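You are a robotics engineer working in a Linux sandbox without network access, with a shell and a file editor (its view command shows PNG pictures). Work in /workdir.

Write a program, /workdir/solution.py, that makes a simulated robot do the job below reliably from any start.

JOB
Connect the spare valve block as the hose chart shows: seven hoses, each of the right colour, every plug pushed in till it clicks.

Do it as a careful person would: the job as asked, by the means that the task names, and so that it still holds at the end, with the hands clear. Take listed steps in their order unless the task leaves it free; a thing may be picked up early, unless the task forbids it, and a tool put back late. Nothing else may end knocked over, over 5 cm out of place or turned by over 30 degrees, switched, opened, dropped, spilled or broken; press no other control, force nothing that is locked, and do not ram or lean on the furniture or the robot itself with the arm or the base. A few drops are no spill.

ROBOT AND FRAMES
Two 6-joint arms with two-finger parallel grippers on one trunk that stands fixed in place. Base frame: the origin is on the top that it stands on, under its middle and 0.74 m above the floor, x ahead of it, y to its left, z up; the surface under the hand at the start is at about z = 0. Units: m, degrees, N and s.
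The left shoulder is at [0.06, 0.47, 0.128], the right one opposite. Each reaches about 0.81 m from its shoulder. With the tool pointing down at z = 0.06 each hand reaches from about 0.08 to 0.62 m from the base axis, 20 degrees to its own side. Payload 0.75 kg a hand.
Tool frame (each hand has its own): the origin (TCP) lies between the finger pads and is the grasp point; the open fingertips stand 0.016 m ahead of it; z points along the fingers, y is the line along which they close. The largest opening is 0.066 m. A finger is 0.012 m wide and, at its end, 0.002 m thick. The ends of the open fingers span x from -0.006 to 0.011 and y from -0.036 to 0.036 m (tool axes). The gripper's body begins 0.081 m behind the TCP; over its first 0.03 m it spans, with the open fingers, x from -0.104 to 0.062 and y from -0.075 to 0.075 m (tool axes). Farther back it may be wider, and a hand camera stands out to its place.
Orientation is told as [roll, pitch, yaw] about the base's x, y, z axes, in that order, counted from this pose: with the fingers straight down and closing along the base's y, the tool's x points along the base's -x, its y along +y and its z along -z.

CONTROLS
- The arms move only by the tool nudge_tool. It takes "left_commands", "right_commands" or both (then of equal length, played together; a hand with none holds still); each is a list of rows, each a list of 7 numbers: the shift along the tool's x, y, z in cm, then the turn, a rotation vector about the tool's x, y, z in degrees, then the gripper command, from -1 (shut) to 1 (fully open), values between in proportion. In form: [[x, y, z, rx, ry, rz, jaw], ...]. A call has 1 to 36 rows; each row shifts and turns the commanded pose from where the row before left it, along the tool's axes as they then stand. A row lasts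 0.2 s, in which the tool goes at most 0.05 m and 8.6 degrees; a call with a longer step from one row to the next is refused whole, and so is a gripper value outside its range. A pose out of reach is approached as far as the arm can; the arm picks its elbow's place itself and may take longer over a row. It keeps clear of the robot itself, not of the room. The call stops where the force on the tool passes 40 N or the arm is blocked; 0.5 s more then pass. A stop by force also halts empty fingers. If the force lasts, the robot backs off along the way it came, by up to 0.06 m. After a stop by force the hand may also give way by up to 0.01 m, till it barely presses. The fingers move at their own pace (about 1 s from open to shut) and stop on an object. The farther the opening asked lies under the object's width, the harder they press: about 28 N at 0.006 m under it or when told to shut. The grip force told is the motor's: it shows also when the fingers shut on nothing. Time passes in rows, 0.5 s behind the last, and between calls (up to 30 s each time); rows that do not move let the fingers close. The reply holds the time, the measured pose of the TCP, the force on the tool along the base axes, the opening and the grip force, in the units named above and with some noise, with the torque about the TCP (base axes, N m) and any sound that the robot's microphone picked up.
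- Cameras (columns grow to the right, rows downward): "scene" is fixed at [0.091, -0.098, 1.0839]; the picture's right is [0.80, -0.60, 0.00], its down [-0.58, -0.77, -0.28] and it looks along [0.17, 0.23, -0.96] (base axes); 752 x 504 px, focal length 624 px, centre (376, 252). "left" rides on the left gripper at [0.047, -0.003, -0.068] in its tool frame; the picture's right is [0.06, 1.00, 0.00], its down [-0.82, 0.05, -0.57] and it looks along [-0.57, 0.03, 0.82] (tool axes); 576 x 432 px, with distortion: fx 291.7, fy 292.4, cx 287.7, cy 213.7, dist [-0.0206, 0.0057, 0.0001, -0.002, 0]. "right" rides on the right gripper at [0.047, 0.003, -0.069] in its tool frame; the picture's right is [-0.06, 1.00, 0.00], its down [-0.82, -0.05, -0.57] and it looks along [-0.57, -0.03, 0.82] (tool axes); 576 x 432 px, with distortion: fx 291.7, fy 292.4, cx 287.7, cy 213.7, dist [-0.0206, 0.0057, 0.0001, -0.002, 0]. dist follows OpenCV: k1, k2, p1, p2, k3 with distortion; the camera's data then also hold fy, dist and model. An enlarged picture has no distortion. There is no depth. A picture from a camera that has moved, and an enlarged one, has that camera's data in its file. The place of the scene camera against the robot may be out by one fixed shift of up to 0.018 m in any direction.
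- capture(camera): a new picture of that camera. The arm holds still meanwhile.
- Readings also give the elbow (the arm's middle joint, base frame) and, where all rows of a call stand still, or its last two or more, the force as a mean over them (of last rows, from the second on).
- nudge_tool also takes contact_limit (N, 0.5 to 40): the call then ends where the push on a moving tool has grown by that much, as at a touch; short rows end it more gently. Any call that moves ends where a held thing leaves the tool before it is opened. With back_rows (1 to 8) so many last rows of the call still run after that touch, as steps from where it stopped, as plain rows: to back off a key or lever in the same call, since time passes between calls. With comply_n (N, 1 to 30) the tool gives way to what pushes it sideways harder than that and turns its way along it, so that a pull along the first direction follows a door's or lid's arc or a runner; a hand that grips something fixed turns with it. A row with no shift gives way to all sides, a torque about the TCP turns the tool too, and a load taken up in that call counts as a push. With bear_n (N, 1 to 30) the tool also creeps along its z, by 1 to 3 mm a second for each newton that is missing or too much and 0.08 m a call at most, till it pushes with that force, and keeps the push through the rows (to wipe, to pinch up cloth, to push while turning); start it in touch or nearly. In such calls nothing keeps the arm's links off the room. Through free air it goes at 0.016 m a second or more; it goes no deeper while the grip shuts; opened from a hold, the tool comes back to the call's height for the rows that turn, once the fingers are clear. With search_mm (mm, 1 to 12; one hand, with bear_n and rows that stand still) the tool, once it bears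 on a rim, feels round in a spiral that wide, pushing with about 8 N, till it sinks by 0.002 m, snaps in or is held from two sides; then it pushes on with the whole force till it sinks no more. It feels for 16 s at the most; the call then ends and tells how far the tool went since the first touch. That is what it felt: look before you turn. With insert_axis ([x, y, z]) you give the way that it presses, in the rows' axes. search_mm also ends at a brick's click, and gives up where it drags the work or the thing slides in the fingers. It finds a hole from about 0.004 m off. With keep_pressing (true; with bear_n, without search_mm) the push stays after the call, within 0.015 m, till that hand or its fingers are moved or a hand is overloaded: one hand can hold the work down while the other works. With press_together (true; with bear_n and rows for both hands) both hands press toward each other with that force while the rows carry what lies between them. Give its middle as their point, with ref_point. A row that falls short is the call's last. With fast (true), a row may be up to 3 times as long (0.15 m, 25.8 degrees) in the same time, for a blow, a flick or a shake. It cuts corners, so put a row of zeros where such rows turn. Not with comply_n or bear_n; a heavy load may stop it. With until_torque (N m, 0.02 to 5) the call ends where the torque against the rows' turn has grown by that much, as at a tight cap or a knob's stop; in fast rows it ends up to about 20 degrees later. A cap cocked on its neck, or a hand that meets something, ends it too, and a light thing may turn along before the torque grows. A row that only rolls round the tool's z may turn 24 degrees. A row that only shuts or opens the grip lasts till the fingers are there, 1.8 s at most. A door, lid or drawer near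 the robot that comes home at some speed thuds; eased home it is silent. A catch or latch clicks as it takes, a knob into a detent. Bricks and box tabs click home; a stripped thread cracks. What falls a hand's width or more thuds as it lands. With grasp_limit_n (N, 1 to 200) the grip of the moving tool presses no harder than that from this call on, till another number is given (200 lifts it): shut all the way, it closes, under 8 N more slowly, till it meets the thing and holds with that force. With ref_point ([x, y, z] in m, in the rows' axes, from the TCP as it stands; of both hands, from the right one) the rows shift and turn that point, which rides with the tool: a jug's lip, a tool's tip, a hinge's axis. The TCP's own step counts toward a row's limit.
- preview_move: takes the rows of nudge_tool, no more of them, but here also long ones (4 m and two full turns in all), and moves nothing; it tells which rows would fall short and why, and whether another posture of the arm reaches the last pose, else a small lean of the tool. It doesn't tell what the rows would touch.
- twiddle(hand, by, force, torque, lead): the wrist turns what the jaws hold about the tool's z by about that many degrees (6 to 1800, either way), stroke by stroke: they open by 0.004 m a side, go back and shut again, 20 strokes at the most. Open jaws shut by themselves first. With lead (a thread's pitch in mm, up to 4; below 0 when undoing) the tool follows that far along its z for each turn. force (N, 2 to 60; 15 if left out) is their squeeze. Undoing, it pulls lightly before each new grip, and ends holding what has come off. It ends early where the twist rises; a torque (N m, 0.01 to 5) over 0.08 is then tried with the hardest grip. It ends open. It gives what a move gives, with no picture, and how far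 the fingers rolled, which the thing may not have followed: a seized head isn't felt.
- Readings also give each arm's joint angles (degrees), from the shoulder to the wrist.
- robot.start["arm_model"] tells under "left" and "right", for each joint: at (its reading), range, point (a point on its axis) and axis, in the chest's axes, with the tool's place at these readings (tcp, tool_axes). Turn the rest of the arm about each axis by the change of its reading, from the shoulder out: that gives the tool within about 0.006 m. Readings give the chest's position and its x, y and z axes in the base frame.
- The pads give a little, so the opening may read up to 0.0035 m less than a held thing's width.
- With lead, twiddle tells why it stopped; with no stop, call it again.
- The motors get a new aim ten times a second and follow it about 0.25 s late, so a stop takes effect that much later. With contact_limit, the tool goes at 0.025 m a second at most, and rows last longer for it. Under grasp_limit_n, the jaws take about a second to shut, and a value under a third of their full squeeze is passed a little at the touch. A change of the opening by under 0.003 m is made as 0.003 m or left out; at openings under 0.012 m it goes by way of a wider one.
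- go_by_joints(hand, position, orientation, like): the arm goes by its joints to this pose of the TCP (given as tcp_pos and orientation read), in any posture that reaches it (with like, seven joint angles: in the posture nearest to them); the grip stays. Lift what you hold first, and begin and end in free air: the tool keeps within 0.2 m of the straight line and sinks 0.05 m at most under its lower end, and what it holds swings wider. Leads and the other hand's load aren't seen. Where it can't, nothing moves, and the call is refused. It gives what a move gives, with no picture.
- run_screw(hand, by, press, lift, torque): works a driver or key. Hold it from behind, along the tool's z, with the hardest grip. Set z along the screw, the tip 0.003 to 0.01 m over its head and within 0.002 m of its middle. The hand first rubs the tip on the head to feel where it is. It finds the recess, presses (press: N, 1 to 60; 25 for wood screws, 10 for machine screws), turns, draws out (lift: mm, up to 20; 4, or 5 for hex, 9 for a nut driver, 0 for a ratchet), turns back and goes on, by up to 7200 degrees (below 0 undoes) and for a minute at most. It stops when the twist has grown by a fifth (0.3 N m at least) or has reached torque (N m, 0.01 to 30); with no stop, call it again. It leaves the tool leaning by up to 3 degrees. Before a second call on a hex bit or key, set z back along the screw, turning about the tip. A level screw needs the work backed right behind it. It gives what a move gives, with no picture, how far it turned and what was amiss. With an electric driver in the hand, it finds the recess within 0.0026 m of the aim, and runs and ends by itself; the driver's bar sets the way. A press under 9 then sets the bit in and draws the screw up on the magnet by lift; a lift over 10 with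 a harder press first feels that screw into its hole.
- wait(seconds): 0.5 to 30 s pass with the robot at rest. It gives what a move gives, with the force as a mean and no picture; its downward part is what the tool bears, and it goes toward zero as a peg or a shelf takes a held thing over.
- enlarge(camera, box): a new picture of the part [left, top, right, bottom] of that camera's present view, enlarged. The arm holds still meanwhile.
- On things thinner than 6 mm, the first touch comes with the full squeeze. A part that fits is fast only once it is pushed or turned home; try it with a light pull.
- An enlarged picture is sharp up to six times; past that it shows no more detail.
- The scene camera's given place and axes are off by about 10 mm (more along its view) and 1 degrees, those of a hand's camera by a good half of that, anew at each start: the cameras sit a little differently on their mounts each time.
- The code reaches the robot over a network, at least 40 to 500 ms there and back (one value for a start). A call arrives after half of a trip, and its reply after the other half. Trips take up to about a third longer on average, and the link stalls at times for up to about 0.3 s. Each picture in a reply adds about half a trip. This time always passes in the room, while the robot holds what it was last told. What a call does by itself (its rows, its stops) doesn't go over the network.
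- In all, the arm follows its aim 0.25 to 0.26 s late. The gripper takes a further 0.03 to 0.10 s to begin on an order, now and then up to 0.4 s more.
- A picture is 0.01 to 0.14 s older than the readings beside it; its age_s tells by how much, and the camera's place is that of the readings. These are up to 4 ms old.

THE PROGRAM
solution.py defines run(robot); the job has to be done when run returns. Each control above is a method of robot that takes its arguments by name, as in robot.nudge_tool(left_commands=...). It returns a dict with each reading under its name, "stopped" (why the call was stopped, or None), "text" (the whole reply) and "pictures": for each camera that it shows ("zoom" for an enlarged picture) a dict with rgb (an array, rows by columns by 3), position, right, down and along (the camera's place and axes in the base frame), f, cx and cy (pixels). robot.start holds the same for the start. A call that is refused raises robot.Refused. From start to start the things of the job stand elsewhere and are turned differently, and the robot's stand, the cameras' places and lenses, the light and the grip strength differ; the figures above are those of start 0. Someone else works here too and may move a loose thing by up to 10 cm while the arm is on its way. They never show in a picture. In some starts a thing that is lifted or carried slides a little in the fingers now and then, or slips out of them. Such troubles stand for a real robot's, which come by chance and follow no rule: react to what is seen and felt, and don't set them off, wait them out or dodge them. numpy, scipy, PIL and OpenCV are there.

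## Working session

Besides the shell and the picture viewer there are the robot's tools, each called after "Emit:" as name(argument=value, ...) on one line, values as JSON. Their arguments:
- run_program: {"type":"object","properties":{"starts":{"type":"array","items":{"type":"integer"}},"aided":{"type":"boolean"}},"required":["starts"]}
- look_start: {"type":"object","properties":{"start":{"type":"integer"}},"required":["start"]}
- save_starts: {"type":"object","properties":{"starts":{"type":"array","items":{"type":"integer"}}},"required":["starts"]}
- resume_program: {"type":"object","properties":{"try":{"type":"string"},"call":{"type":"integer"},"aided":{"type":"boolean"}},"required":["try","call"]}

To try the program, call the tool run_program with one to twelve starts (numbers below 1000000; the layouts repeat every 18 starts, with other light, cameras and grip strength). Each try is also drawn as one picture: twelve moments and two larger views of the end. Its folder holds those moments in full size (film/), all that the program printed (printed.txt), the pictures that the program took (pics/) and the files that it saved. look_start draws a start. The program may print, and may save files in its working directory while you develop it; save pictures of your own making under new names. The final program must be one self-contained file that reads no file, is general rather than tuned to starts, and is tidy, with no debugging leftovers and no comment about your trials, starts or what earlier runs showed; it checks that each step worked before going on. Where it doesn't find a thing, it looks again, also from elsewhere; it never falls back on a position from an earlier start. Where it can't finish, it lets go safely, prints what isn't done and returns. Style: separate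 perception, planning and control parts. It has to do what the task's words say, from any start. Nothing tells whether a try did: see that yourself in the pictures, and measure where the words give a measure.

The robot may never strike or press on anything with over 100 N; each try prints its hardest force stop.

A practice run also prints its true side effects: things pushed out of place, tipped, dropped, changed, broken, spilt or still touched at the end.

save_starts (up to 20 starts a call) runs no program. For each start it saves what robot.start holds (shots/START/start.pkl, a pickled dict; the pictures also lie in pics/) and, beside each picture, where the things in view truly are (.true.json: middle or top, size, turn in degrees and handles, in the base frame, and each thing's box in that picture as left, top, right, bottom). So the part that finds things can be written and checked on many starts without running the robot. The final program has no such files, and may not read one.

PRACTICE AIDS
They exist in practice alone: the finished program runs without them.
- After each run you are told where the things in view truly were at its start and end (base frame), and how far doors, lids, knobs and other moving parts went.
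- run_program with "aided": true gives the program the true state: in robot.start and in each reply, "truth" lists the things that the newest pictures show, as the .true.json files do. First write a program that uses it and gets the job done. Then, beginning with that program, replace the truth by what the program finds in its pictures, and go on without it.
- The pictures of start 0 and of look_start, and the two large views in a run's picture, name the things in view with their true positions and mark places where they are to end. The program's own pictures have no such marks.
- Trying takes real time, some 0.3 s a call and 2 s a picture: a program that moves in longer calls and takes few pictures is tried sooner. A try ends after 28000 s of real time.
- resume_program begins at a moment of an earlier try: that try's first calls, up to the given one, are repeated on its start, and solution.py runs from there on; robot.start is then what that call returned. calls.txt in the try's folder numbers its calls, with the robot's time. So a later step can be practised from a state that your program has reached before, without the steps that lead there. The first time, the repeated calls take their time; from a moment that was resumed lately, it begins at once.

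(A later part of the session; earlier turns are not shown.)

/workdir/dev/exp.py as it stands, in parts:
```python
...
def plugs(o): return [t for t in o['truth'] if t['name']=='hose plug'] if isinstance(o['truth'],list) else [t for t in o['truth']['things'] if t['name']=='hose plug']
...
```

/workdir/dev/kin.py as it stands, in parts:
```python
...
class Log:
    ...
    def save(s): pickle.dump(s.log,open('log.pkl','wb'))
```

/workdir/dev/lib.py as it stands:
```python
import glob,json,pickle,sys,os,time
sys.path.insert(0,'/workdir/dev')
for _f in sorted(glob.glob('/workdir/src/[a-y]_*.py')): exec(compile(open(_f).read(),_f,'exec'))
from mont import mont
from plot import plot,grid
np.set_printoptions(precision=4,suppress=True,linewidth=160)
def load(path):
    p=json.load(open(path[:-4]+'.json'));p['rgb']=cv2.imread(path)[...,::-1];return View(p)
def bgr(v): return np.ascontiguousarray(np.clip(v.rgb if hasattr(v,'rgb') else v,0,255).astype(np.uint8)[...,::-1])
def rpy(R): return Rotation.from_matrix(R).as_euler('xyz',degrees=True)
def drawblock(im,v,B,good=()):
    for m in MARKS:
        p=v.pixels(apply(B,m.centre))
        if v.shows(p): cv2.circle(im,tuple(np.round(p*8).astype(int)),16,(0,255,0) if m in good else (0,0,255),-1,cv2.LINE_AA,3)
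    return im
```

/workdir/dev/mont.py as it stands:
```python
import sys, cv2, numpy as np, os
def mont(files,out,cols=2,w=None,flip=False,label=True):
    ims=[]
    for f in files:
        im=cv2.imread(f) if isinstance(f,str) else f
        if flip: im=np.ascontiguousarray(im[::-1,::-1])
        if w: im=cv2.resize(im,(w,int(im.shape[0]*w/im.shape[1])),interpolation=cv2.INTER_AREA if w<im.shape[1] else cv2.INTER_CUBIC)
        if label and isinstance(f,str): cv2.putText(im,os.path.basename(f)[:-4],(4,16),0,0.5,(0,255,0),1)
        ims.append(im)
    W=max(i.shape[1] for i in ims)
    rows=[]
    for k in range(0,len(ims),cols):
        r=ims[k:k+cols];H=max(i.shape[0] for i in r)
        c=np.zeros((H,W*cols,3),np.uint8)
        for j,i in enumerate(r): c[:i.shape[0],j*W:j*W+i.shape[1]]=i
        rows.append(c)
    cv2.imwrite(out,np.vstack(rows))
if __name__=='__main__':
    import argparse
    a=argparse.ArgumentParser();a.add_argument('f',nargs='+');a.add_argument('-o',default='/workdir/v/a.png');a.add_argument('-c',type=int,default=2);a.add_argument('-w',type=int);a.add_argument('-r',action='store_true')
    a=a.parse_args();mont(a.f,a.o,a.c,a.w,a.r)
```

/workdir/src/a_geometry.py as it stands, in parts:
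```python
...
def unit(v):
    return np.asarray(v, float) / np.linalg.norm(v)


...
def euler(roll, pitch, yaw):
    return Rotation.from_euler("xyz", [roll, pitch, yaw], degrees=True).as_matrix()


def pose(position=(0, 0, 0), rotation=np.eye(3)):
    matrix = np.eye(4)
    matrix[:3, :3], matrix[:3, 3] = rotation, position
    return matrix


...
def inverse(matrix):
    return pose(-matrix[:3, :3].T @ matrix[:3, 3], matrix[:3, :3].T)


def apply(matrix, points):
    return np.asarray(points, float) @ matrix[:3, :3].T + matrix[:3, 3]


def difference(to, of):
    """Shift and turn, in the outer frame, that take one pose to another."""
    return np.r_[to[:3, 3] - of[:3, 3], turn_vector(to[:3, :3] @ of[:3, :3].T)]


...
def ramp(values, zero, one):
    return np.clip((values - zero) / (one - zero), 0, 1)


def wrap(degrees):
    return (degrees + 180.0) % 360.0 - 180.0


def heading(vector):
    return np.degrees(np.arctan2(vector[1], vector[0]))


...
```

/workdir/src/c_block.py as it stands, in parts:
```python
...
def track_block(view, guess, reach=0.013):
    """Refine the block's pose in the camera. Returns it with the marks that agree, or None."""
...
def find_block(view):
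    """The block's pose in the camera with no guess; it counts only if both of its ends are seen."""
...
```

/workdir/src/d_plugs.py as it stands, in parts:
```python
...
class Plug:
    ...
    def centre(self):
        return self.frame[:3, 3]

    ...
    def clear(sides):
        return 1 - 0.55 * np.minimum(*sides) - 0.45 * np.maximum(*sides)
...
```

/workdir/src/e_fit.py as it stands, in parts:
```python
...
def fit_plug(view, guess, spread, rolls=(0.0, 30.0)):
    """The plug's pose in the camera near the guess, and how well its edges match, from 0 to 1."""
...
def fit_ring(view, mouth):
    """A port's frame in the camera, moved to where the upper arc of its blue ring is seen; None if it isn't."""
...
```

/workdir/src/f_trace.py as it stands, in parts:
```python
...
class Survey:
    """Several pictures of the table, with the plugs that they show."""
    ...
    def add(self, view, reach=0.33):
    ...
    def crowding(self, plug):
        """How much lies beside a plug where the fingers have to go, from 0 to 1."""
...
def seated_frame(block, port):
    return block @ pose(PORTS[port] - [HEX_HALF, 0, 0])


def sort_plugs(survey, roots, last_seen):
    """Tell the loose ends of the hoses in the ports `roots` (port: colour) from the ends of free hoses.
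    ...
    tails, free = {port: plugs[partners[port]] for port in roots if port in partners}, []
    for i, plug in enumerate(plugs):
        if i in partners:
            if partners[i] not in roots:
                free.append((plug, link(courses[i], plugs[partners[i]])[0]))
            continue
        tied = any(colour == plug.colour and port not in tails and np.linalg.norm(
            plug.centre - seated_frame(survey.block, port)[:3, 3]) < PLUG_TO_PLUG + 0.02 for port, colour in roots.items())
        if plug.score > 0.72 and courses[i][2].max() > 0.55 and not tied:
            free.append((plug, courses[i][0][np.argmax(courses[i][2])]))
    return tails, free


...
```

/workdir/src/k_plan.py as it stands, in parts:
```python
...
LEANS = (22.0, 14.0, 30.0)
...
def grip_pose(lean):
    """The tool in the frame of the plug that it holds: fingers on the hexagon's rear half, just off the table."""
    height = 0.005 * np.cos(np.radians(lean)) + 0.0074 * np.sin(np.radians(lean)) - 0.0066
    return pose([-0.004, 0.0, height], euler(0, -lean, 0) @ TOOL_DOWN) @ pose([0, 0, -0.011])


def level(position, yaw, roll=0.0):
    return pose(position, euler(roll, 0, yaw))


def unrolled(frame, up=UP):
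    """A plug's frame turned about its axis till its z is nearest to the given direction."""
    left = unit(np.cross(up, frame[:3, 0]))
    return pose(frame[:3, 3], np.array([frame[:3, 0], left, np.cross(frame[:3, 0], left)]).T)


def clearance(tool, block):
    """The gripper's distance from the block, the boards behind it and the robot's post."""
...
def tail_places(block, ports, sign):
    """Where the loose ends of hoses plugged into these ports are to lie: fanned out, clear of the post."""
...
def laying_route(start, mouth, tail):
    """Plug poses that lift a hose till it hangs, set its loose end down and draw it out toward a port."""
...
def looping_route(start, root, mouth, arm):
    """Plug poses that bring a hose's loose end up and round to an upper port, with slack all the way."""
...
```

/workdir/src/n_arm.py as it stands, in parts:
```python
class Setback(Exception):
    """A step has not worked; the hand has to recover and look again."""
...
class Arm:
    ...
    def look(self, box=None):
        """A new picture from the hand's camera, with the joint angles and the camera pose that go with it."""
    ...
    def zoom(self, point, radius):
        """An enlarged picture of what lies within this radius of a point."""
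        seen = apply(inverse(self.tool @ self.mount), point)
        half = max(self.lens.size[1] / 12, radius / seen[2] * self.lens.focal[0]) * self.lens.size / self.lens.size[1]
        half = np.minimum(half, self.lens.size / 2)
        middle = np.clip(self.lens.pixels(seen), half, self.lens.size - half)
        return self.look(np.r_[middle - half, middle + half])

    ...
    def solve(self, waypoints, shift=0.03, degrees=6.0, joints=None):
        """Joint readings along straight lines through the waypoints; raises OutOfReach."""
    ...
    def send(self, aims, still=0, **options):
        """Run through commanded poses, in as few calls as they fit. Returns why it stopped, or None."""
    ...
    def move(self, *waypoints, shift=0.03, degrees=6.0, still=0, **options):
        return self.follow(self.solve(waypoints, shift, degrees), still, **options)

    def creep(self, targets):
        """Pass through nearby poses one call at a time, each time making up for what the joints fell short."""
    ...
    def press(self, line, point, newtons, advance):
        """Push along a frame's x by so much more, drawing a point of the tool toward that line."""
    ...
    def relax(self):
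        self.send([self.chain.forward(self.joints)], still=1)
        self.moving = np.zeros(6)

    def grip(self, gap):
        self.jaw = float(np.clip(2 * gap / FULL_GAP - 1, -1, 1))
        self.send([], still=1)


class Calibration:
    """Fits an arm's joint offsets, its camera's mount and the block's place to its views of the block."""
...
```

View /workdir/v/a.png

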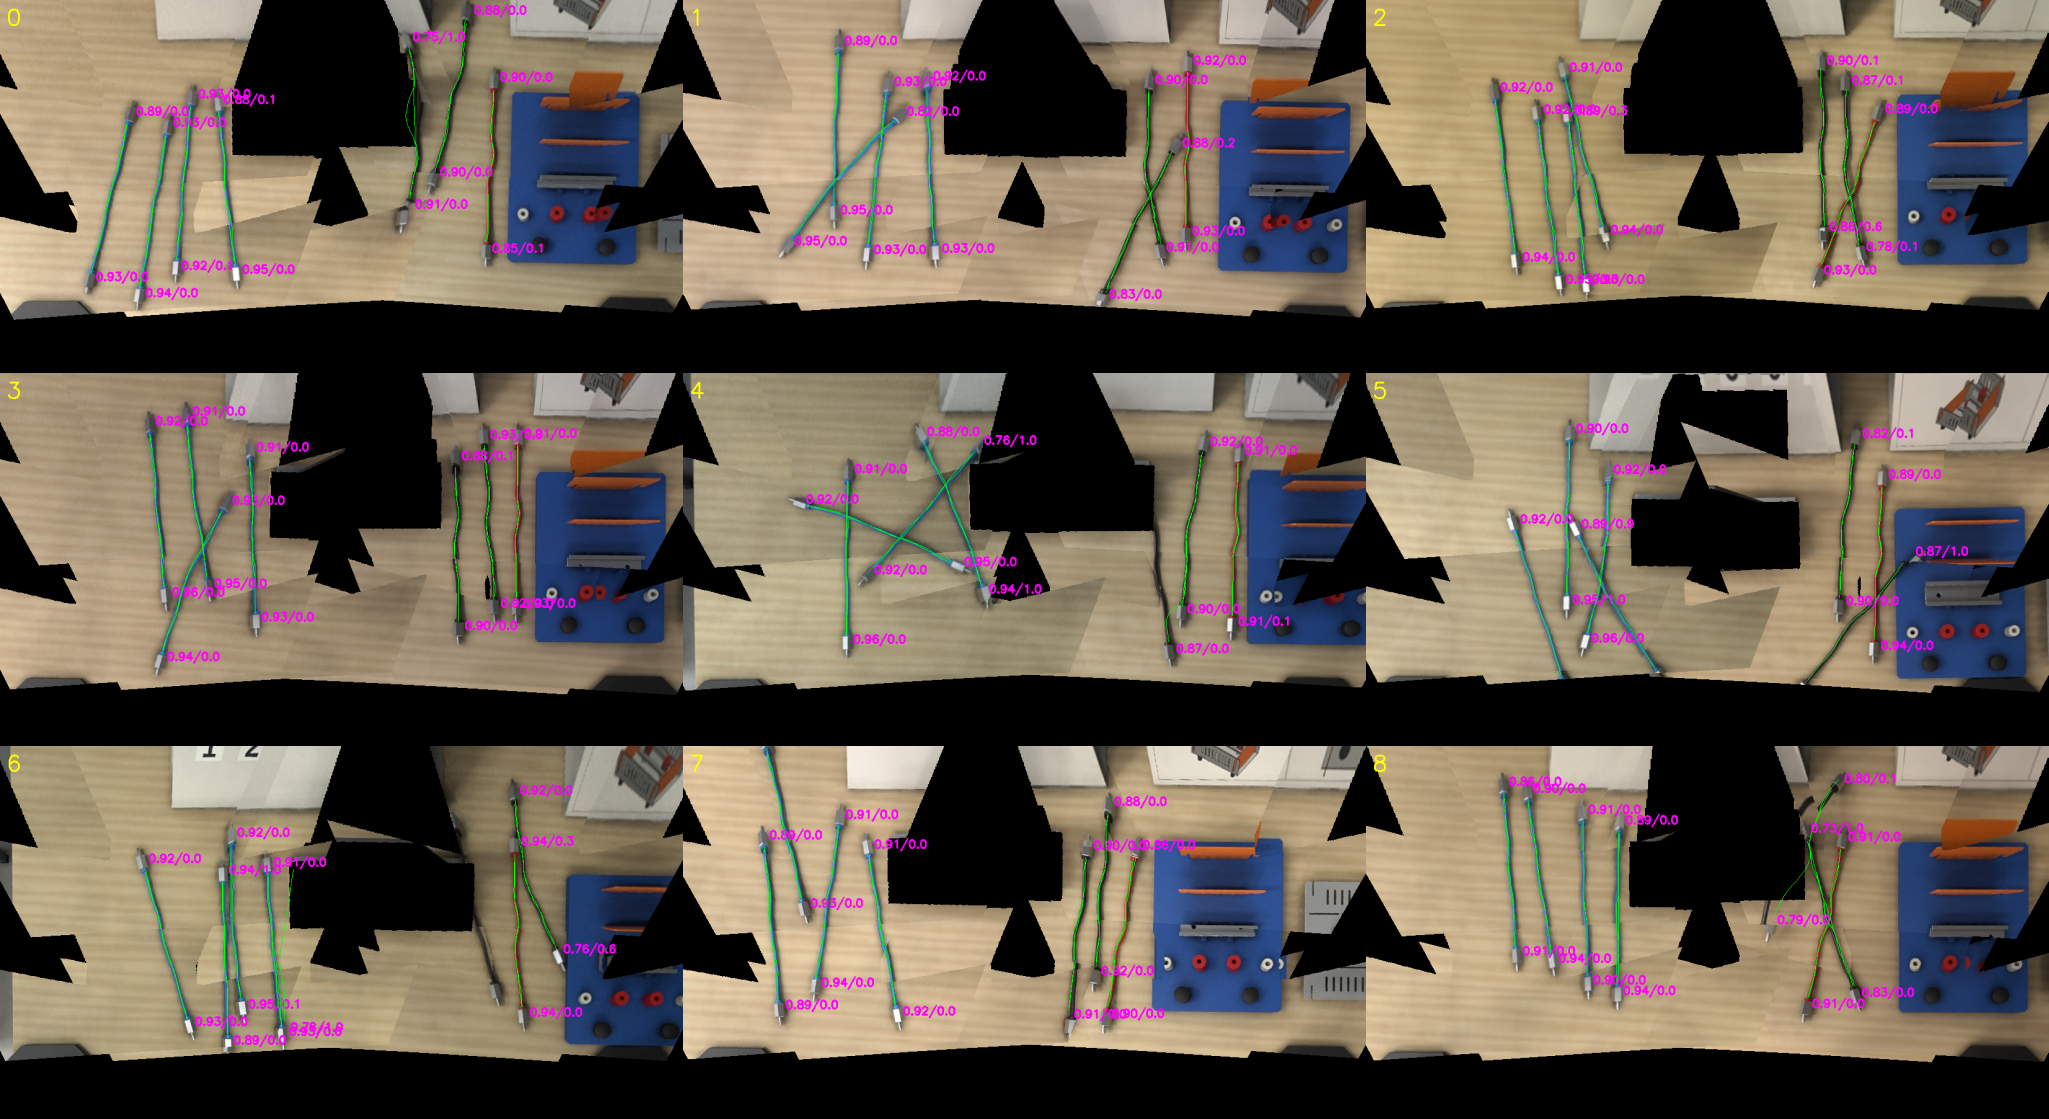

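```bash
cd /workdir && python - <<'EOF'
p='src/f_trace.py';s=open(p).read()
s=s.replace("if plug.score > 0.72 and courses[i][2].max() > 0.55 and not tied:","if plug.score > 0.72 and plug.score + courses[i][2].max() > 1.3 and not tied:")
open(p,'w').write(s)
EOF
cat > src/p_hand.py <<'EOF'
# ----------------------------------------------------------------------------
# Control: what one hand does with a plug
# ----------------------------------------------------------------------------

PICK_GAP, RELEASE_GAP, HOSE_GAP = 0.027, 0.026, 0.0085
LYING_SPREAD = np.r_[0.003, 0.003, 0.002, np.radians([5, 5, 7])]
HELD_SPREAD = np.r_[0.004, 0.0012, 0.003, np.radians([5, 9, 3])]
PORT_SPREAD = np.r_[0.004, 0.0015, 0.0015, np.radians([15, 4, 4])]
GOOD_FIT = 0.19
STARTED_DEPTH, HOME_DEPTH = 0.004, 0.012
PUSH_LEAN = 18.0


def camera_pose(position, roll, pitch, yaw, sign):
    """A tool pose given for the left hand, mirrored for the right one."""
    return pose(np.multiply(position, [1, sign, 1]), euler(roll * sign, pitch, yaw * sign) @ TOOL_DOWN)


def at_depth(mouth, depth):
    """The frame of a plug whose tip is so deep in a port."""
    return mouth @ pose([depth - STEM_TIP, 0, 0])


class Hand(Arm):
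    def __init__(self, robot, side):
        super().__init__(robot, side)
        self.block = None
        self.held = None

    def go(self, *waypoints, still=0, shift=0.04, degrees=7.5):
        stopped = self.move(*waypoints, shift=shift, degrees=degrees, still=still)
        if stopped:
            raise Setback(stopped)

    def travel(self, target, still=2):
        """Go to a pose by way of a height that clears the block."""
        def raised(frame):
            return pose([0, 0, max(0.0, 0.17 - frame[2, 3])]) @ frame
        self.go(raised(self.tool), raised(target), target, still=still)

    def park(self):
        self.travel(camera_pose([0.2, 0.42, 0.3], 0, 0, -20, self.sign), still=0)

    def calibrate(self):
        """Find the block, then learn the arm's errors from several views of it."""
        calibration = Calibration(self)
        for position, *angles in (([0.24, 0.10, 0.16], 0, -50, -22), ([0.22, 0.03, 0.14], 0, -45, 0),
                                  ([0.22, -0.02, 0.14], -10, -30, 0), ([0.2, 0.15, 0.2], 0, -35, -35)):
            self.go(camera_pose(position, *angles, self.sign), still=2)
            view = self.look()
            found = find_block(view)
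            if found:
                calibration.add(view, found[0])
                break
        else:
            raise Setback("the valve block was not found")
        for position, *angles in (([-0.14, 0.15, 0.09], 0, -20, -40), ([-0.11, 0.06, 0.14], 0, -8, 0),
                                  ([-0.09, 0.03, 0.08], -20, -35, 0), ([-0.12, 0.05, 0.06], 10, -40, 20)):
            targets = (calibration.block @ camera_pose(np.add(position, [0, aside, 0]), *angles, self.sign)
                       for aside in np.arange(0, 0.11, 0.02))
            target = next((t for t in targets if self.ease(t) > 0), None)
            if target is None:
                continue
            self.go(target, still=2)
            view = self.look()
            found = find_block(view) if len(calibration.sightings) == 1 else None
            found = found or track_block(view, inverse(view.camera) @ calibration.block)
            if found and len(found[1]) >= 12:
                calibration.add(view, found[0])
        if len(calibration.sightings) < 3:
            raise Setback("too few views of the valve block")
        self.block = calibration.block

    def ease(self, *waypoints):
        """Degrees by which the elbow stays more bent than 40 at the last waypoint; very low if out of reach."""
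        try:
            return np.degrees(self.solve(waypoints, 0.06, 20.0)[-1][ELBOW]) - 40.0
        except OutOfReach:
            return -np.inf

    def mouth(self, port):
        return self.block @ pose(PORTS[port])

    def survey(self, survey, place, aside):
        """Add a view of the strip of table that runs ahead at this distance to the hand's own side."""
        self.jaw = 1.0
        self.travel(camera_pose([place, aside - 0.05, 0.25], 0, 0, -90, self.sign))
        survey.add(self.look())

    def locate(self, plug, lean):
        """Look at a plug again, twice and ever closer, and return its exact frame."""
        self.travel(pose(0.11 * UP) @ level(plug.centre, plug.yaw) @ grip_pose(0.0))
        near = Survey(self.block)
        near.add(self.look(), 0.2)
        offsets = [np.linalg.norm(p.centre - plug.centre) + 0.0004 * abs(wrap(p.yaw - plug.yaw))
                   if p.colour == plug.colour and p.score > 0.6 else np.inf for p in near.plugs]
        if min(offsets, default=np.inf) > 0.022:
            raise Setback("the plug is no longer where it was seen")
        plug = near.plugs[int(np.argmin(offsets))]
        self.jaw = 2 * PICK_GAP / FULL_GAP - 1
        self.go(pose(0.045 * UP) @ plug.frame @ grip_pose(lean), still=2)
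        view = self.zoom(plug.centre, 0.035)
        fitted, quality = fit_plug(view, inverse(view.camera) @ plug.frame, LYING_SPREAD)
        if quality < GOOD_FIT:
            raise Setback("the plug's outline was not found")
        frame = unrolled(view.camera @ fitted)
        if frame[2, 3] < PLUG_HEIGHT + 0.002:
            return level(np.r_[frame[:2, 3], max(frame[2, 3], PLUG_HEIGHT - 0.001)], heading(frame[:3, 0]))
        return frame

    def pick(self, frame, lean):
        target = frame @ grip_pose(lean)
        self.go(pose(0.025 * UP) @ target, still=3, shift=0.01)
        self.creep([pose(height * UP) @ target for height in (0.012, 0.004, 0.0, 0.0)])
        self.grip(0.0)
        self.send([], still=1)
        if not 0.0125 < self.gap < 0.0175:
            raise Setback(f"the fingers closed to {self.gap * 1000:.1f} mm instead of on a plug")
        self.held = inverse(grip_pose(lean))

    def carry(self, frames, still=0, shift=0.03):
        self.go(*[frame @ inverse(self.held) for frame in frames], still=still, shift=shift)
        if self.gap < 0.009:
            raise Setback("the plug has left the fingers")

    def examine(self, mouth, guess, spread):
        """A close picture of a plug at a port. Returns the port's frame and the plug's as they are seen."""
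        view = self.zoom(apply(guess, [0.012, 0, 0]), 0.033)
        fitted, quality = fit_plug(view, inverse(view.camera) @ guess, spread)
        if quality < GOOD_FIT:
            raise Setback("the plug's outline was not found at the port")
        ring = fit_ring(view, inverse(view.camera) @ unrolled(mouth))
        if ring is not None:
            mouth = pose((view.camera @ ring)[:3, 3], mouth[:3, :3])
        return mouth, unrolled(view.camera @ fitted, guess[:3, 2])

    def rolled(self, mouth):
        """A port's frame with the least roll about its axis that leaves the arm bent enough to push."""
        mouths = [mouth @ level([0, 0, 0], 0, -roll * self.sign) for roll in range(0, 26, 5)]
        eases = [self.ease(m @ pose([-0.06, 0, 0.06]) @ inverse(self.held), m @ inverse(self.held)) for m in mouths]
        return mouths[np.argmax(np.minimum(eases, 8.0))]

    def start_plug(self, mouth):
        """Line the held plug up with a port and slide its stem in. Returns the port's frame and the depth."""
        for _ in range(4):
            self.carry([at_depth(mouth, -0.035), at_depth(mouth, -0.018)], still=2, shift=0.012)
            for _ in range(3):
                mouth, plug = self.examine(mouth, self.tool @ self.held, HELD_SPREAD)
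                before, self.held = self.held, inverse(self.tool) @ plug
                if np.linalg.norm(difference(self.held, before)[3:]) < np.radians(8):
                    break
                self.carry([at_depth(mouth, -0.018)], still=2, shift=0.012)
            self.creep([at_depth(mouth, depth) @ inverse(self.held) for depth in np.arange(-0.014, 0.0, 0.002)])
            self.send([], still=10, bear_n=11, search_mm=3, insert_axis=(mouth[:3, 0] @ self.aim[:3, :3]).tolist())
            mouth, plug = self.examine(mouth, self.tool @ self.held, HELD_SPREAD)
            self.held = inverse(self.tool) @ plug
            tip = apply(inverse(mouth) @ plug, [STEM_TIP, 0, 0])
            if tip[0] > STARTED_DEPTH and np.linalg.norm(tip[1:]) < 0.0025:
                return mouth, tip[0]
        raise Setback("the plug did not enter the port")

    def push_home(self, mouth, depth, clicks):
        """Take the hose loosely behind the collar and push on the collar till the plug clicks."""
        hold = pose([-0.021, 0, -0.003]) @ grip_pose(PUSH_LEAN)
        point = apply(inverse(hold), [-0.021, 0, 0])
        self.held = None
        for shove in (20.0, 26.0, 32.0, 38.0, 0.0):
            self.grip(RELEASE_GAP)
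            self.go(at_depth(mouth, depth - 0.004) @ hold, still=1, shift=0.01)
            mouth, plug = self.examine(mouth, at_depth(mouth, depth), PORT_SPREAD)
            depth = apply(inverse(mouth) @ plug, [STEM_TIP, 0, 0])[0]
            if depth > HOME_DEPTH and (self.clicks > clicks or shove < 30):
                return
            if not shove:
                raise Setback("the plug did not click home")
            self.creep([at_depth(mouth, depth - back) @ hold for back in (0.002, 0.0)])
            self.grip(HOSE_GAP)
            before, stopped = self.clicks, None
            for step in range(12):
                stopped = self.press(mouth, point, 3.0, 0.001 if step < 5 else 0.0)
                if stopped or self.clicks > before or (step > 3 and np.linalg.norm(self.force) > 27):
                    break
            if not stopped and self.clicks == before:
                self.press(mouth, point, shove, 0.003)
            self.relax()
            if self.clicks > before:
                depth = STEM_TIP - HEX_HALF

    def let_go(self):
        """Open the fingers a little and draw them out of whatever lies around them."""
        self.held = None
        self.grip(max(RELEASE_GAP, self.gap))
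        tool = self.tool
        self.go(pose(-0.03 * unit(tool[:3, 2] * [0, 1, 1])) @ tool, pose(0.07 * UP) @ tool, shift=0.02)


EOF
sed -i 's/if depth > HOME_DEPTH and (self.clicks > clicks or shove < 30):/if depth > HOME_DEPTH and self.clicks > clicks:/' src/p_hand.py
cat > src/r_job.py <<'EOF'
# ----------------------------------------------------------------------------
# The job
# ----------------------------------------------------------------------------

HOSE_VIEWS = ([(0.26, 0.12), (0.26, 0.24), (0.26, 0.36)],
              [(0.4, 0.22), (0.4, 0.36), (0.3, 0.47), (0.22, 0.18), (0.26, 0.02)])
TAIL_VIEWS = ([(0.24, 0.08), (0.24, 0.2)], [(0.28, 0.3), (0.28, -0.02), (0.32, 0.14)])
ATTEMPTS = 4


class Job:
    def __init__(self, robot):
        self.hands = [Hand(robot, "left"), Hand(robot, "right")]
        self.active = None
        self.chart = {}
        self.home, self.started = set(), {}
        self.last_seen, self.misses = {}, []

    def use(self, hand):
        """Make this the working hand, with the other one out of its way."""
        if hand is not self.active:
            next(other for other in self.hands if other is not hand).park()
            self.active = hand
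        if hand.block is None:
            hand.calibrate()

    def hand_for(self, lower):
        return self.hands[int(PORTS[lower][1] + PORTS[self.chart[lower][0]][1] < 0)]

    def look_for(self, hand, views, choose):
        """Survey the table, from more places if need be, till a choice can be made among its plugs."""
        survey = Survey(hand.block)
        roots = {port: colour for port, (upper, colour) in self.chart.items()
                 if port in self.last_seen and upper not in self.home and upper not in self.started}
        for last, places in enumerate(views):
            for place in places:
                hand.survey(survey, *place)
            tails, free = sort_plugs(survey, roots, self.last_seen)
            self.last_seen.update({port: plug.centre for port, plug in tails.items()})
            options = choose(survey, tails, free)
            if options and (last or min(option[0] for option in options) < 2.0):
                return min(options, key=lambda option: option[0])[1:]
        raise Setback("no plug was found that the hand can take")

    def grips(self, hand, plug, route):
        """(cost, plug, lean) for each way to take a plug that lets the arm go along its route."""
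        missed = sum(np.linalg.norm(place - plug.centre) < 0.02 for place in self.misses)
        options = []
        for rank, lean in enumerate(LEANS):
            tool = plug.frame @ grip_pose(lean)
            room = min(clearance(pose(height * UP) @ tool, hand.block) for height in (0.0, 0.045))
            above = pose(0.11 * UP) @ plug.frame @ grip_pose(0.0)
            if room > 0.006 and np.isfinite(hand.ease(above, tool, *[f @ grip_pose(lean) for f in route(plug.frame)])):
                options.append((0.1 * rank + 2 * ramp(room, 0.025, 0.006) + 1.2 * missed, plug, lean))
        return options

    def fetch_hose(self, hand, port):
        """Take a free hose of the port's colour and lay it out so that the held plug is before the port."""
        ports = [name for name in self.chart if self.hand_for(name) is hand]
        mouth, tail = hand.mouth(port), tail_places(hand.block, ports, hand.sign)[port]

        def route(frame):
            return laying_route(frame, mouth, tail)

        def choose(survey, _, free):
            return [(cost + hose_cost(plug, course, survey.crowding(plug), hand.sign), plug, lean)
                    for plug, course in free if plug.colour == self.chart[port][1]
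                    for cost, _, lean in self.grips(hand, plug, route)]
        frame = self.take(hand, *self.look_for(hand, HOSE_VIEWS, choose))
        way_back = [level(apply(mouth, [-0.11, 0, 0]) * [1, 1, 0] + height * UP, 0.0) for height in (0.05, 0.012)]
        return route(frame), way_back, tail

    def fetch_tail(self, hand, lower):
        """Take the loose end of the hose in a lower port and bring it round before its upper port."""
        root, mouth = seated_frame(hand.block, lower), hand.mouth(self.chart[lower][0])

        def route(frame):
            return looping_route(frame, root, mouth, hand)

        def choose(_, tails, __):
            return self.grips(hand, tails[lower], route) if lower in tails else []
        frame = self.take(hand, *self.look_for(hand, TAIL_VIEWS, choose))
        return route(frame), route(frame)[::-1] + [pose(0.005 * UP) @ frame], frame[:3, 3]

    def take(self, hand, plug, lean):
        self.misses.append(plug.centre)
        frame = hand.locate(plug, lean)
        hand.pick(frame, lean)
        return frame

    def connect(self, lower, port):
        """One attempt to get a plug of the hose that belongs to a lower port home in one of its two ports."""
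        hand, way_back = self.hand_for(lower), []
        try:
            self.use(hand)
            if port in self.started:
                hand.grip(RELEASE_GAP)
                hand.travel(at_depth(self.started[port][0], -0.017) @ grip_pose(PUSH_LEAN))
            else:
                route, later, tail = (self.fetch_hose if port == lower else self.fetch_tail)(hand, lower)
                hand.carry(route, still=1)
                way_back, clicks = later, hand.clicks
                self.started[port] = (*hand.start_plug(hand.rolled(hand.mouth(port))), clicks)
                self.last_seen[lower] = tail
            hand.push_home(*self.started[port])
            self.home.add(port)
            del self.started[port]
            hand.let_go()
        except Setback as setback:
            print(f"port {port}: {setback}")
            self.recover(hand, way_back)

    def recover(self, hand, way_back):
        """Put down what the hand still holds and lift the hand clear."""
        try:
            if hand.held is not None and hand.gap > 0.009:
                plug = hand.tool @ hand.held
                hand.carry([pose(-0.03 * plug[:3, 0]) @ plug] + way_back, still=1)
        except Setback as setback:
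            print(f"while putting a plug down: {setback}")
        try:
            hand.let_go()
        except Setback as setback:
            print(f"while lifting the hand: {setback}")

    def work(self):
        lowers = sorted(self.chart, key=lambda name: (self.hands.index(self.hand_for(name)), abs(PORTS[name][1])))
        uppers = sorted(lowers, key=lambda name: (-self.hands.index(self.hand_for(name)), abs(PORTS[self.chart[name][0]][1])))
        for steps in ([(lower, lower) for lower in lowers], [(lower, self.chart[lower][0]) for lower in uppers]):
            for lower, port in steps * 2:
                for _ in range(ATTEMPTS):
                    if port not in self.home and (port == lower or lower in self.home):
                        self.connect(lower, port)
EOF
cat >> src/k_plan.py <<'EOF'
def hose_cost(plug, course, crowding, sign):
    """How unwelcome a free hose's end is: better near, in the open and of the hose that is most in the way."""
    return (1.5 * ramp(crowding, 0.2, 0.7) + 0.8 * ramp(plug.centre[0] - course[-1, 0], -0.1, 0.1)
            + 3.0 * max(0.0, (course[:, 1] * sign).min() - 0.1) + 2.0 * (0.95 - plug.score))


EOF
cat > dev/spy.py <<'EOF'
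from exp import *
import lib,traceback,functools
G_=lib.__dict__
OUT=[];DETAIL=[]
CHART={'1':('C','blue'),'2':('A','blue'),'3':('D','blue'),'4':('B','blue'),'5':('G','black'),'6':('E','black'),'7':('F','red')}
def dp(*a): DETAIL.append(' '.join(map(str,a)))
def pack(v):
    d=dict(v.__dict__);d['rgb']=v.rgb.astype(np.uint8);d.pop('materials',0);return d
def mm(x): return (np.asarray(x)*1000).round(1)
def wrapf(name,after,owner=None):
    f=getattr(owner,name) if owner else G_[name]
    f=getattr(f,'_orig',f)
    def g(*a,**k):
        r=f(*a,**k);after(r,*a,**k);return r
    g._orig=f
    if owner: setattr(owner,name,g)
    else: G_[name]=g
ROBOT=[None]
def ncall(): r=ROBOT[0];return len(r.log)-1+r.__dict__.get('base',0)
def _fit(r,v,g,sp,**k):
    e=inverse(g)@r[0];dp('   #%d'%len(OUT),'call',ncall(),'fit q %.2f'%r[1],mm(e[:3,3]),rpy(e[:3,:3]).round(1));OUT.append(dict(tag='fit',v=pack(v),guess=g,P=r[0],q=r[1],spread=sp))
def _ring(r,v,m):
    dp('   ring',None if r is None else mm((inverse(m)@r)[:3,3]))
def _press(r,h,mouth,point,n,adv):
    dp('   press',n,mm(apply(inverse(mouth)@h.tool,point)),(h.force@mouth[:3,:3]).round(0),round(h.gap*1000,1),h.reply.get('heard',''),'STOP' if r else '')
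def _creep(r,h,t):
    d=difference(h.tool,t[-1]);dp('   creep err',mm(d[:3]),np.degrees(d[3:]).round(1),'F',h.force)
def _exam(r,h,*a):
    e=inverse(r[0])@r[1];dp('   tip',mm(apply(e,[STEM_TIP,0,0])),'collar',mm(apply(e,[COLLAR_END,0,0])),'clicks',h.clicks)
def _send(r,h,*a,**k):
    if r: dp('   stop:',r[:110])
def _look(r,job,h,*a): dp('  chose',r[0].colour,mm(r[0].centre),round(r[0].yaw),'score %.2f'%r[0].score,'lean',r[1])
def _sort(r,S,roots,ls):
    dp('  tails',{k:(*(p.centre[:2]*1000).round().astype(int).tolist(),round(p.yaw)) for k,p in r[0].items()},'missing',[k for k in roots if k not in r[0]],'free',len(r[1]))
    OUT.append(dict(tag='survey',views=[pack(v) for v in S.views],block=S.block,roots=dict(roots),last=dict(ls)))
def _conn(r,job,lower,port):
    dp('==',port,'home' if port in job.home else 'FAILED','call',ncall(),'t',job.active.reply['time_s']);checkpoint(ROBOT[0],None,job)
wrapf('fit_plug',_fit);wrapf('fit_ring',_ring);wrapf('press',_press,Arm);wrapf('creep',_creep,Arm);wrapf('examine',_exam,Hand);wrapf('send',_send,Arm)
wrapf('look_for',_look,Job);wrapf('sort_plugs',_sort);wrapf('connect',_conn,Job)
def _print(*a): print(*a);dp('!!',*a)
G_['print']=_print
def spied(main):
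    def run(robot):
        robot=ROBOT[0]=Log(robot);t=time.time()
        try: main(robot)
        except Exception: traceback.print_exc(file=sys.stdout)
        finally:
            robot.save();pickle.dump(OUT,open('data.pkl','wb'));open('detail.txt','w').write('\n'.join(DETAIL)+'\n')
    return run
class _P(pickle.Pickler):
    def persistent_id(s,o): return 'robot' if isinstance(o,Log) else None
def checkpoint(robot,tag,*objs):
    n=ncall()
    with open(f'ck_{n}.pkl','wb') as f: _P(f).dump(objs)
    if tag: print('CK',n,tag)
def resume(robot,run,n):
    class U(pickle.Unpickler):
        def persistent_load(s,p): return robot
    robot.base=n
    return U(open(f'/workdir/runs/{run}/ck_{n}.pkl','rb')).load()
EOF
cat > solution.py <<'EOF'
import sys;sys.path.insert(0,'/workdir/dev')
from spy import *
@spied
def run(robot):
    G_['ATTEMPTS']=1
    job=Job(robot);job.chart=CHART
    job.work();print(sorted(job.home))
    for h in job.hands: h.park()
EOF
python -c "
import sys;sys.path.insert(0,'dev')
from spy import *"
```

```text
(no output)
```

Emit:
run_program(starts=[3,7])

```text
start 3: the program ran to its end; ended at 1248 s after 864 calls; force stops 32, the hardest at 40 N; side effects: none; picture: runs/028_start3/film.png
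truly, at the start (base frame, m): blue air hose middle [0.432, 0.31, 0.004]; hose plug middle [0.292, 0.294, 0.007], turned -84.0 degrees; hose plug middle [0.572, 0.325, 0.007], turned -84.0 degrees; blue air hose middle [0.321, 0.257, 0.007]; hose plug middle [0.188, 0.302, 0.007], turned -106.0 degrees; hose plug middle [0.45, 0.2, 0.008], turned -118.0 degrees; blue air hose middle [0.449, 0.248, 0.004]; hose plug middle [0.31, 0.224, 0.007], turned -79.0 degrees; hose plug middle [0.589, 0.266, 0.007], turned -84.0 degrees; blue air hose middle [0.395, 0.155, 0.004]; hose plug middle [0.254, 0.149, 0.007], turned -87.0 degrees; hose plug middle [0.536, 0.162, 0.007], turned -87.0 degrees; black air hose middle [0.371, -0.182, 0.004]; hose plug middle [0.23, -0.187, 0.007], turned -88.0 degrees; hose plug middle [0.512, -0.179, 0.007], turned -88.0 degrees; black air hose middle [0.407, -0.234, 0.004]
truly, at the end (base frame, m): blue air hose middle [0.354, 0.043, 0.07]; hose plug middle [0.398, 0.087, 0.034], turned 90.0 degrees; hose plug middle [0.454, 0.019, 0.1], turned -90.0 degrees; blue air hose middle [0.355, -0.009, 0.071]; hose plug middle [0.399, 0.019, 0.034], turned 89.0 degrees; hose plug middle [0.454, -0.015, 0.1], turned -90.0 degrees; blue air hose middle [0.358, 0.059, 0.079]; hose plug middle [0.399, 0.053, 0.034], turned 89.0 degrees; hose plug middle [0.454, 0.087, 0.1], turned -89.0 degrees; blue air hose middle [0.356, 0.015, 0.068]; hose plug middle [0.399, -0.015, 0.034], turned 89.0 degrees; hose plug middle [0.454, 0.053, 0.1], turned -90.0 degrees; black air hose middle [0.355, -0.082, 0.072]; hose plug middle [0.398, -0.049, 0.034], turned 91.0 degrees; hose plug middle [0.454, -0.117, 0.1], turned -91.0 degrees; black air hose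 middle [0.355, -0.054, 0.073]
port C: the plug did not enter the port
['1', '2', '3', '4', '5', '6', '7', 'A', 'B', 'C', 'D', 'E', 'F', 'G']

start 7: the program ran to its end; ended at 249 s after 160 calls; force stops 1, the hardest at 40 N; side effects: none; picture: runs/028_start7/film.png
truly, at the start (base frame, m): blue air hose middle [0.36, 0.415, 0.004]; hose plug middle [0.22, 0.4, 0.007], turned -84.0 degrees; blue air hose middle [0.52, 0.395, 0.004]; hose plug middle [0.383, 0.361, 0.007], turned -76.0 degrees; hose plug middle [0.657, 0.429, 0.007], turned -76.0 degrees; blue air hose middle [0.397, 0.324, 0.004]; hose plug middle [0.258, 0.343, 0.007], turned -98.0 degrees; hose plug middle [0.537, 0.306, 0.007], turned -98.0 degrees; blue air hose middle [0.352, 0.236, 0.004]; hose plug middle [0.214, 0.21, 0.007], turned -79.0 degrees; hose plug middle [0.491, 0.262, 0.007], turned -79.0 degrees; black air hose middle [0.339, -0.083, 0.004]; hose plug middle [0.199, -0.069, 0.007], turned -96.0 degrees; hose plug middle [0.479, -0.099, 0.007], turned -96.0 degrees; black air hose middle [0.406, -0.122, 0.004]; hose plug middle [0.266, -0.113, 0.007], turned -94.0 degrees
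truly, at the end (base frame, m): blue air hose middle [0.36, 0.415, 0.004]; hose plug middle [0.22, 0.4, 0.007], turned -84.0 degrees; hose plug middle [0.5, 0.43, 0.007], turned -84.0 degrees; blue air hose middle [0.52, 0.395, 0.004]; hose plug middle [0.383, 0.361, 0.007], turned -76.0 degrees; hose plug middle [0.657, 0.429, 0.007], turned -76.0 degrees; blue air hose middle [0.259, 0.124, 0.017]; hose plug middle [0.399, 0.119, 0.034], turned 90.0 degrees; hose plug middle [0.12, 0.138, 0.008], turned 83.0 degrees; blue air hose middle [0.259, 0.162, 0.018]; hose plug middle [0.399, 0.153, 0.034], turned 91.0 degrees; hose plug middle [0.12, 0.18, 0.008], turned 80.0 degrees; black air hose middle [0.339, -0.083, 0.004]; hose plug middle [0.199, -0.069, 0.007], turned -96.0 degrees; hose plug middle [0.479, -0.099, 0.007], turned -96.0 degrees; black air hose middle [0.406, -0.122, 0.004]
the right arm cannot reach [0.294 0.011 0.17 ]
port 6: the right arm cannot reach [0.294 0.011 0.17 ]
while lifting the hand: the right arm cannot reach [0.294 0.018 0.153]
port 7: the right arm cannot reach [0.294 0.011 0.17 ]
while lifting the hand: the right arm cannot reach [0.294 0.018 0.153]
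port 4: the right arm cannot reach [0.294 0.011 0.17 ]
port 1: the right arm cannot reach [0.294 0.011 0.17 ]
while lifting the hand: the left arm cannot reach [0.197 0.426 0.384]
port 5: the right arm cannot reach [0.294 0.011 0.17 ]
while lifting the hand: the right arm cannot reach [0.294 0.018 0.154]
port 6: the right arm cannot reach [0.294 0.01  0.17 ]
while lifting the hand: the right arm cannot reach [0.294 0.018 0.155]
port 7: the right arm cannot reach [0.294 0.01  0.17 ]
while lifting the hand: the right arm cannot reach [0.294 0.018 0.155]
port D: the right arm cannot reach [0.294 0.01  0.17 ]
while lifting the hand: the left arm cannot reach [0.197 0.427 0.384]
port A: the right arm cannot reach [0.294 0.01  0.17 ]
while lifting the hand: the left arm cannot reach [0.197 0.427 0.384]
port D: the right arm cannot reach [0.294 0.01  0.17 ]
while lifting the hand: the left arm cannot reach [0.197 0.427 0.384]
port A: the right arm cannot reach [0.294 0.01  0.17 ]
while lifting the hand: the left arm cannot reach [0.197 0.427 0.384]
['2', '3']
Traceback (most recent call last):
  File "/workdir/dev/spy.py", line 45, in run
    try: main(robot)
         ~~~~^^^^^^^
  File "solution.py", line 8, in run
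    for h in job.hands: h.park()
                        ~~~~~~^^
  File "/workdir/src/p_hand.py", line 42, in park
    self.travel(camera_pose([0.2, 0.42, 0.3], 0, 0, -20, self.sign), still=0)
    ~~~~~~~~~~~^^^^^^^^^^^^^^^^^^^^^^^^^^^^^^^^^^^^^^^^^^^^^^^^^^^^^^^^^^^^^^
  File "/workdir/src/p_hand.py", line 39, in travel
    self.go(raised(self.tool), raised(target), target, still=still)
    ~~~~~~~^^^^^^^^^^^^^^^^^^^^^^^^^^^^^^^^^^^^^^^^^^^^^^^^^^^^^^^^
  File "/workdir/src/p_hand.py", line 31, in go
    stopped = self.move(*waypoints, shift=shift, degrees=degrees, still=still)
  File "/workdir/src/n_arm.py", line 133, in move
    return self.follow(self.solve(waypoints, shift, degrees), still, **options)
                       ~~~~~~~~~~^^^^^^^^^^^^^^^^^^^^^^^^^^^
  File "/workdir/src/n_arm.py", line 97, in solve
    raise OutOfReach(f"the {self.side} arm cannot reach {here[:3, 3].round(3)}")
lib.OutOfReach: the right arm cannot reach [0.294 0.01  0.17 ]
```

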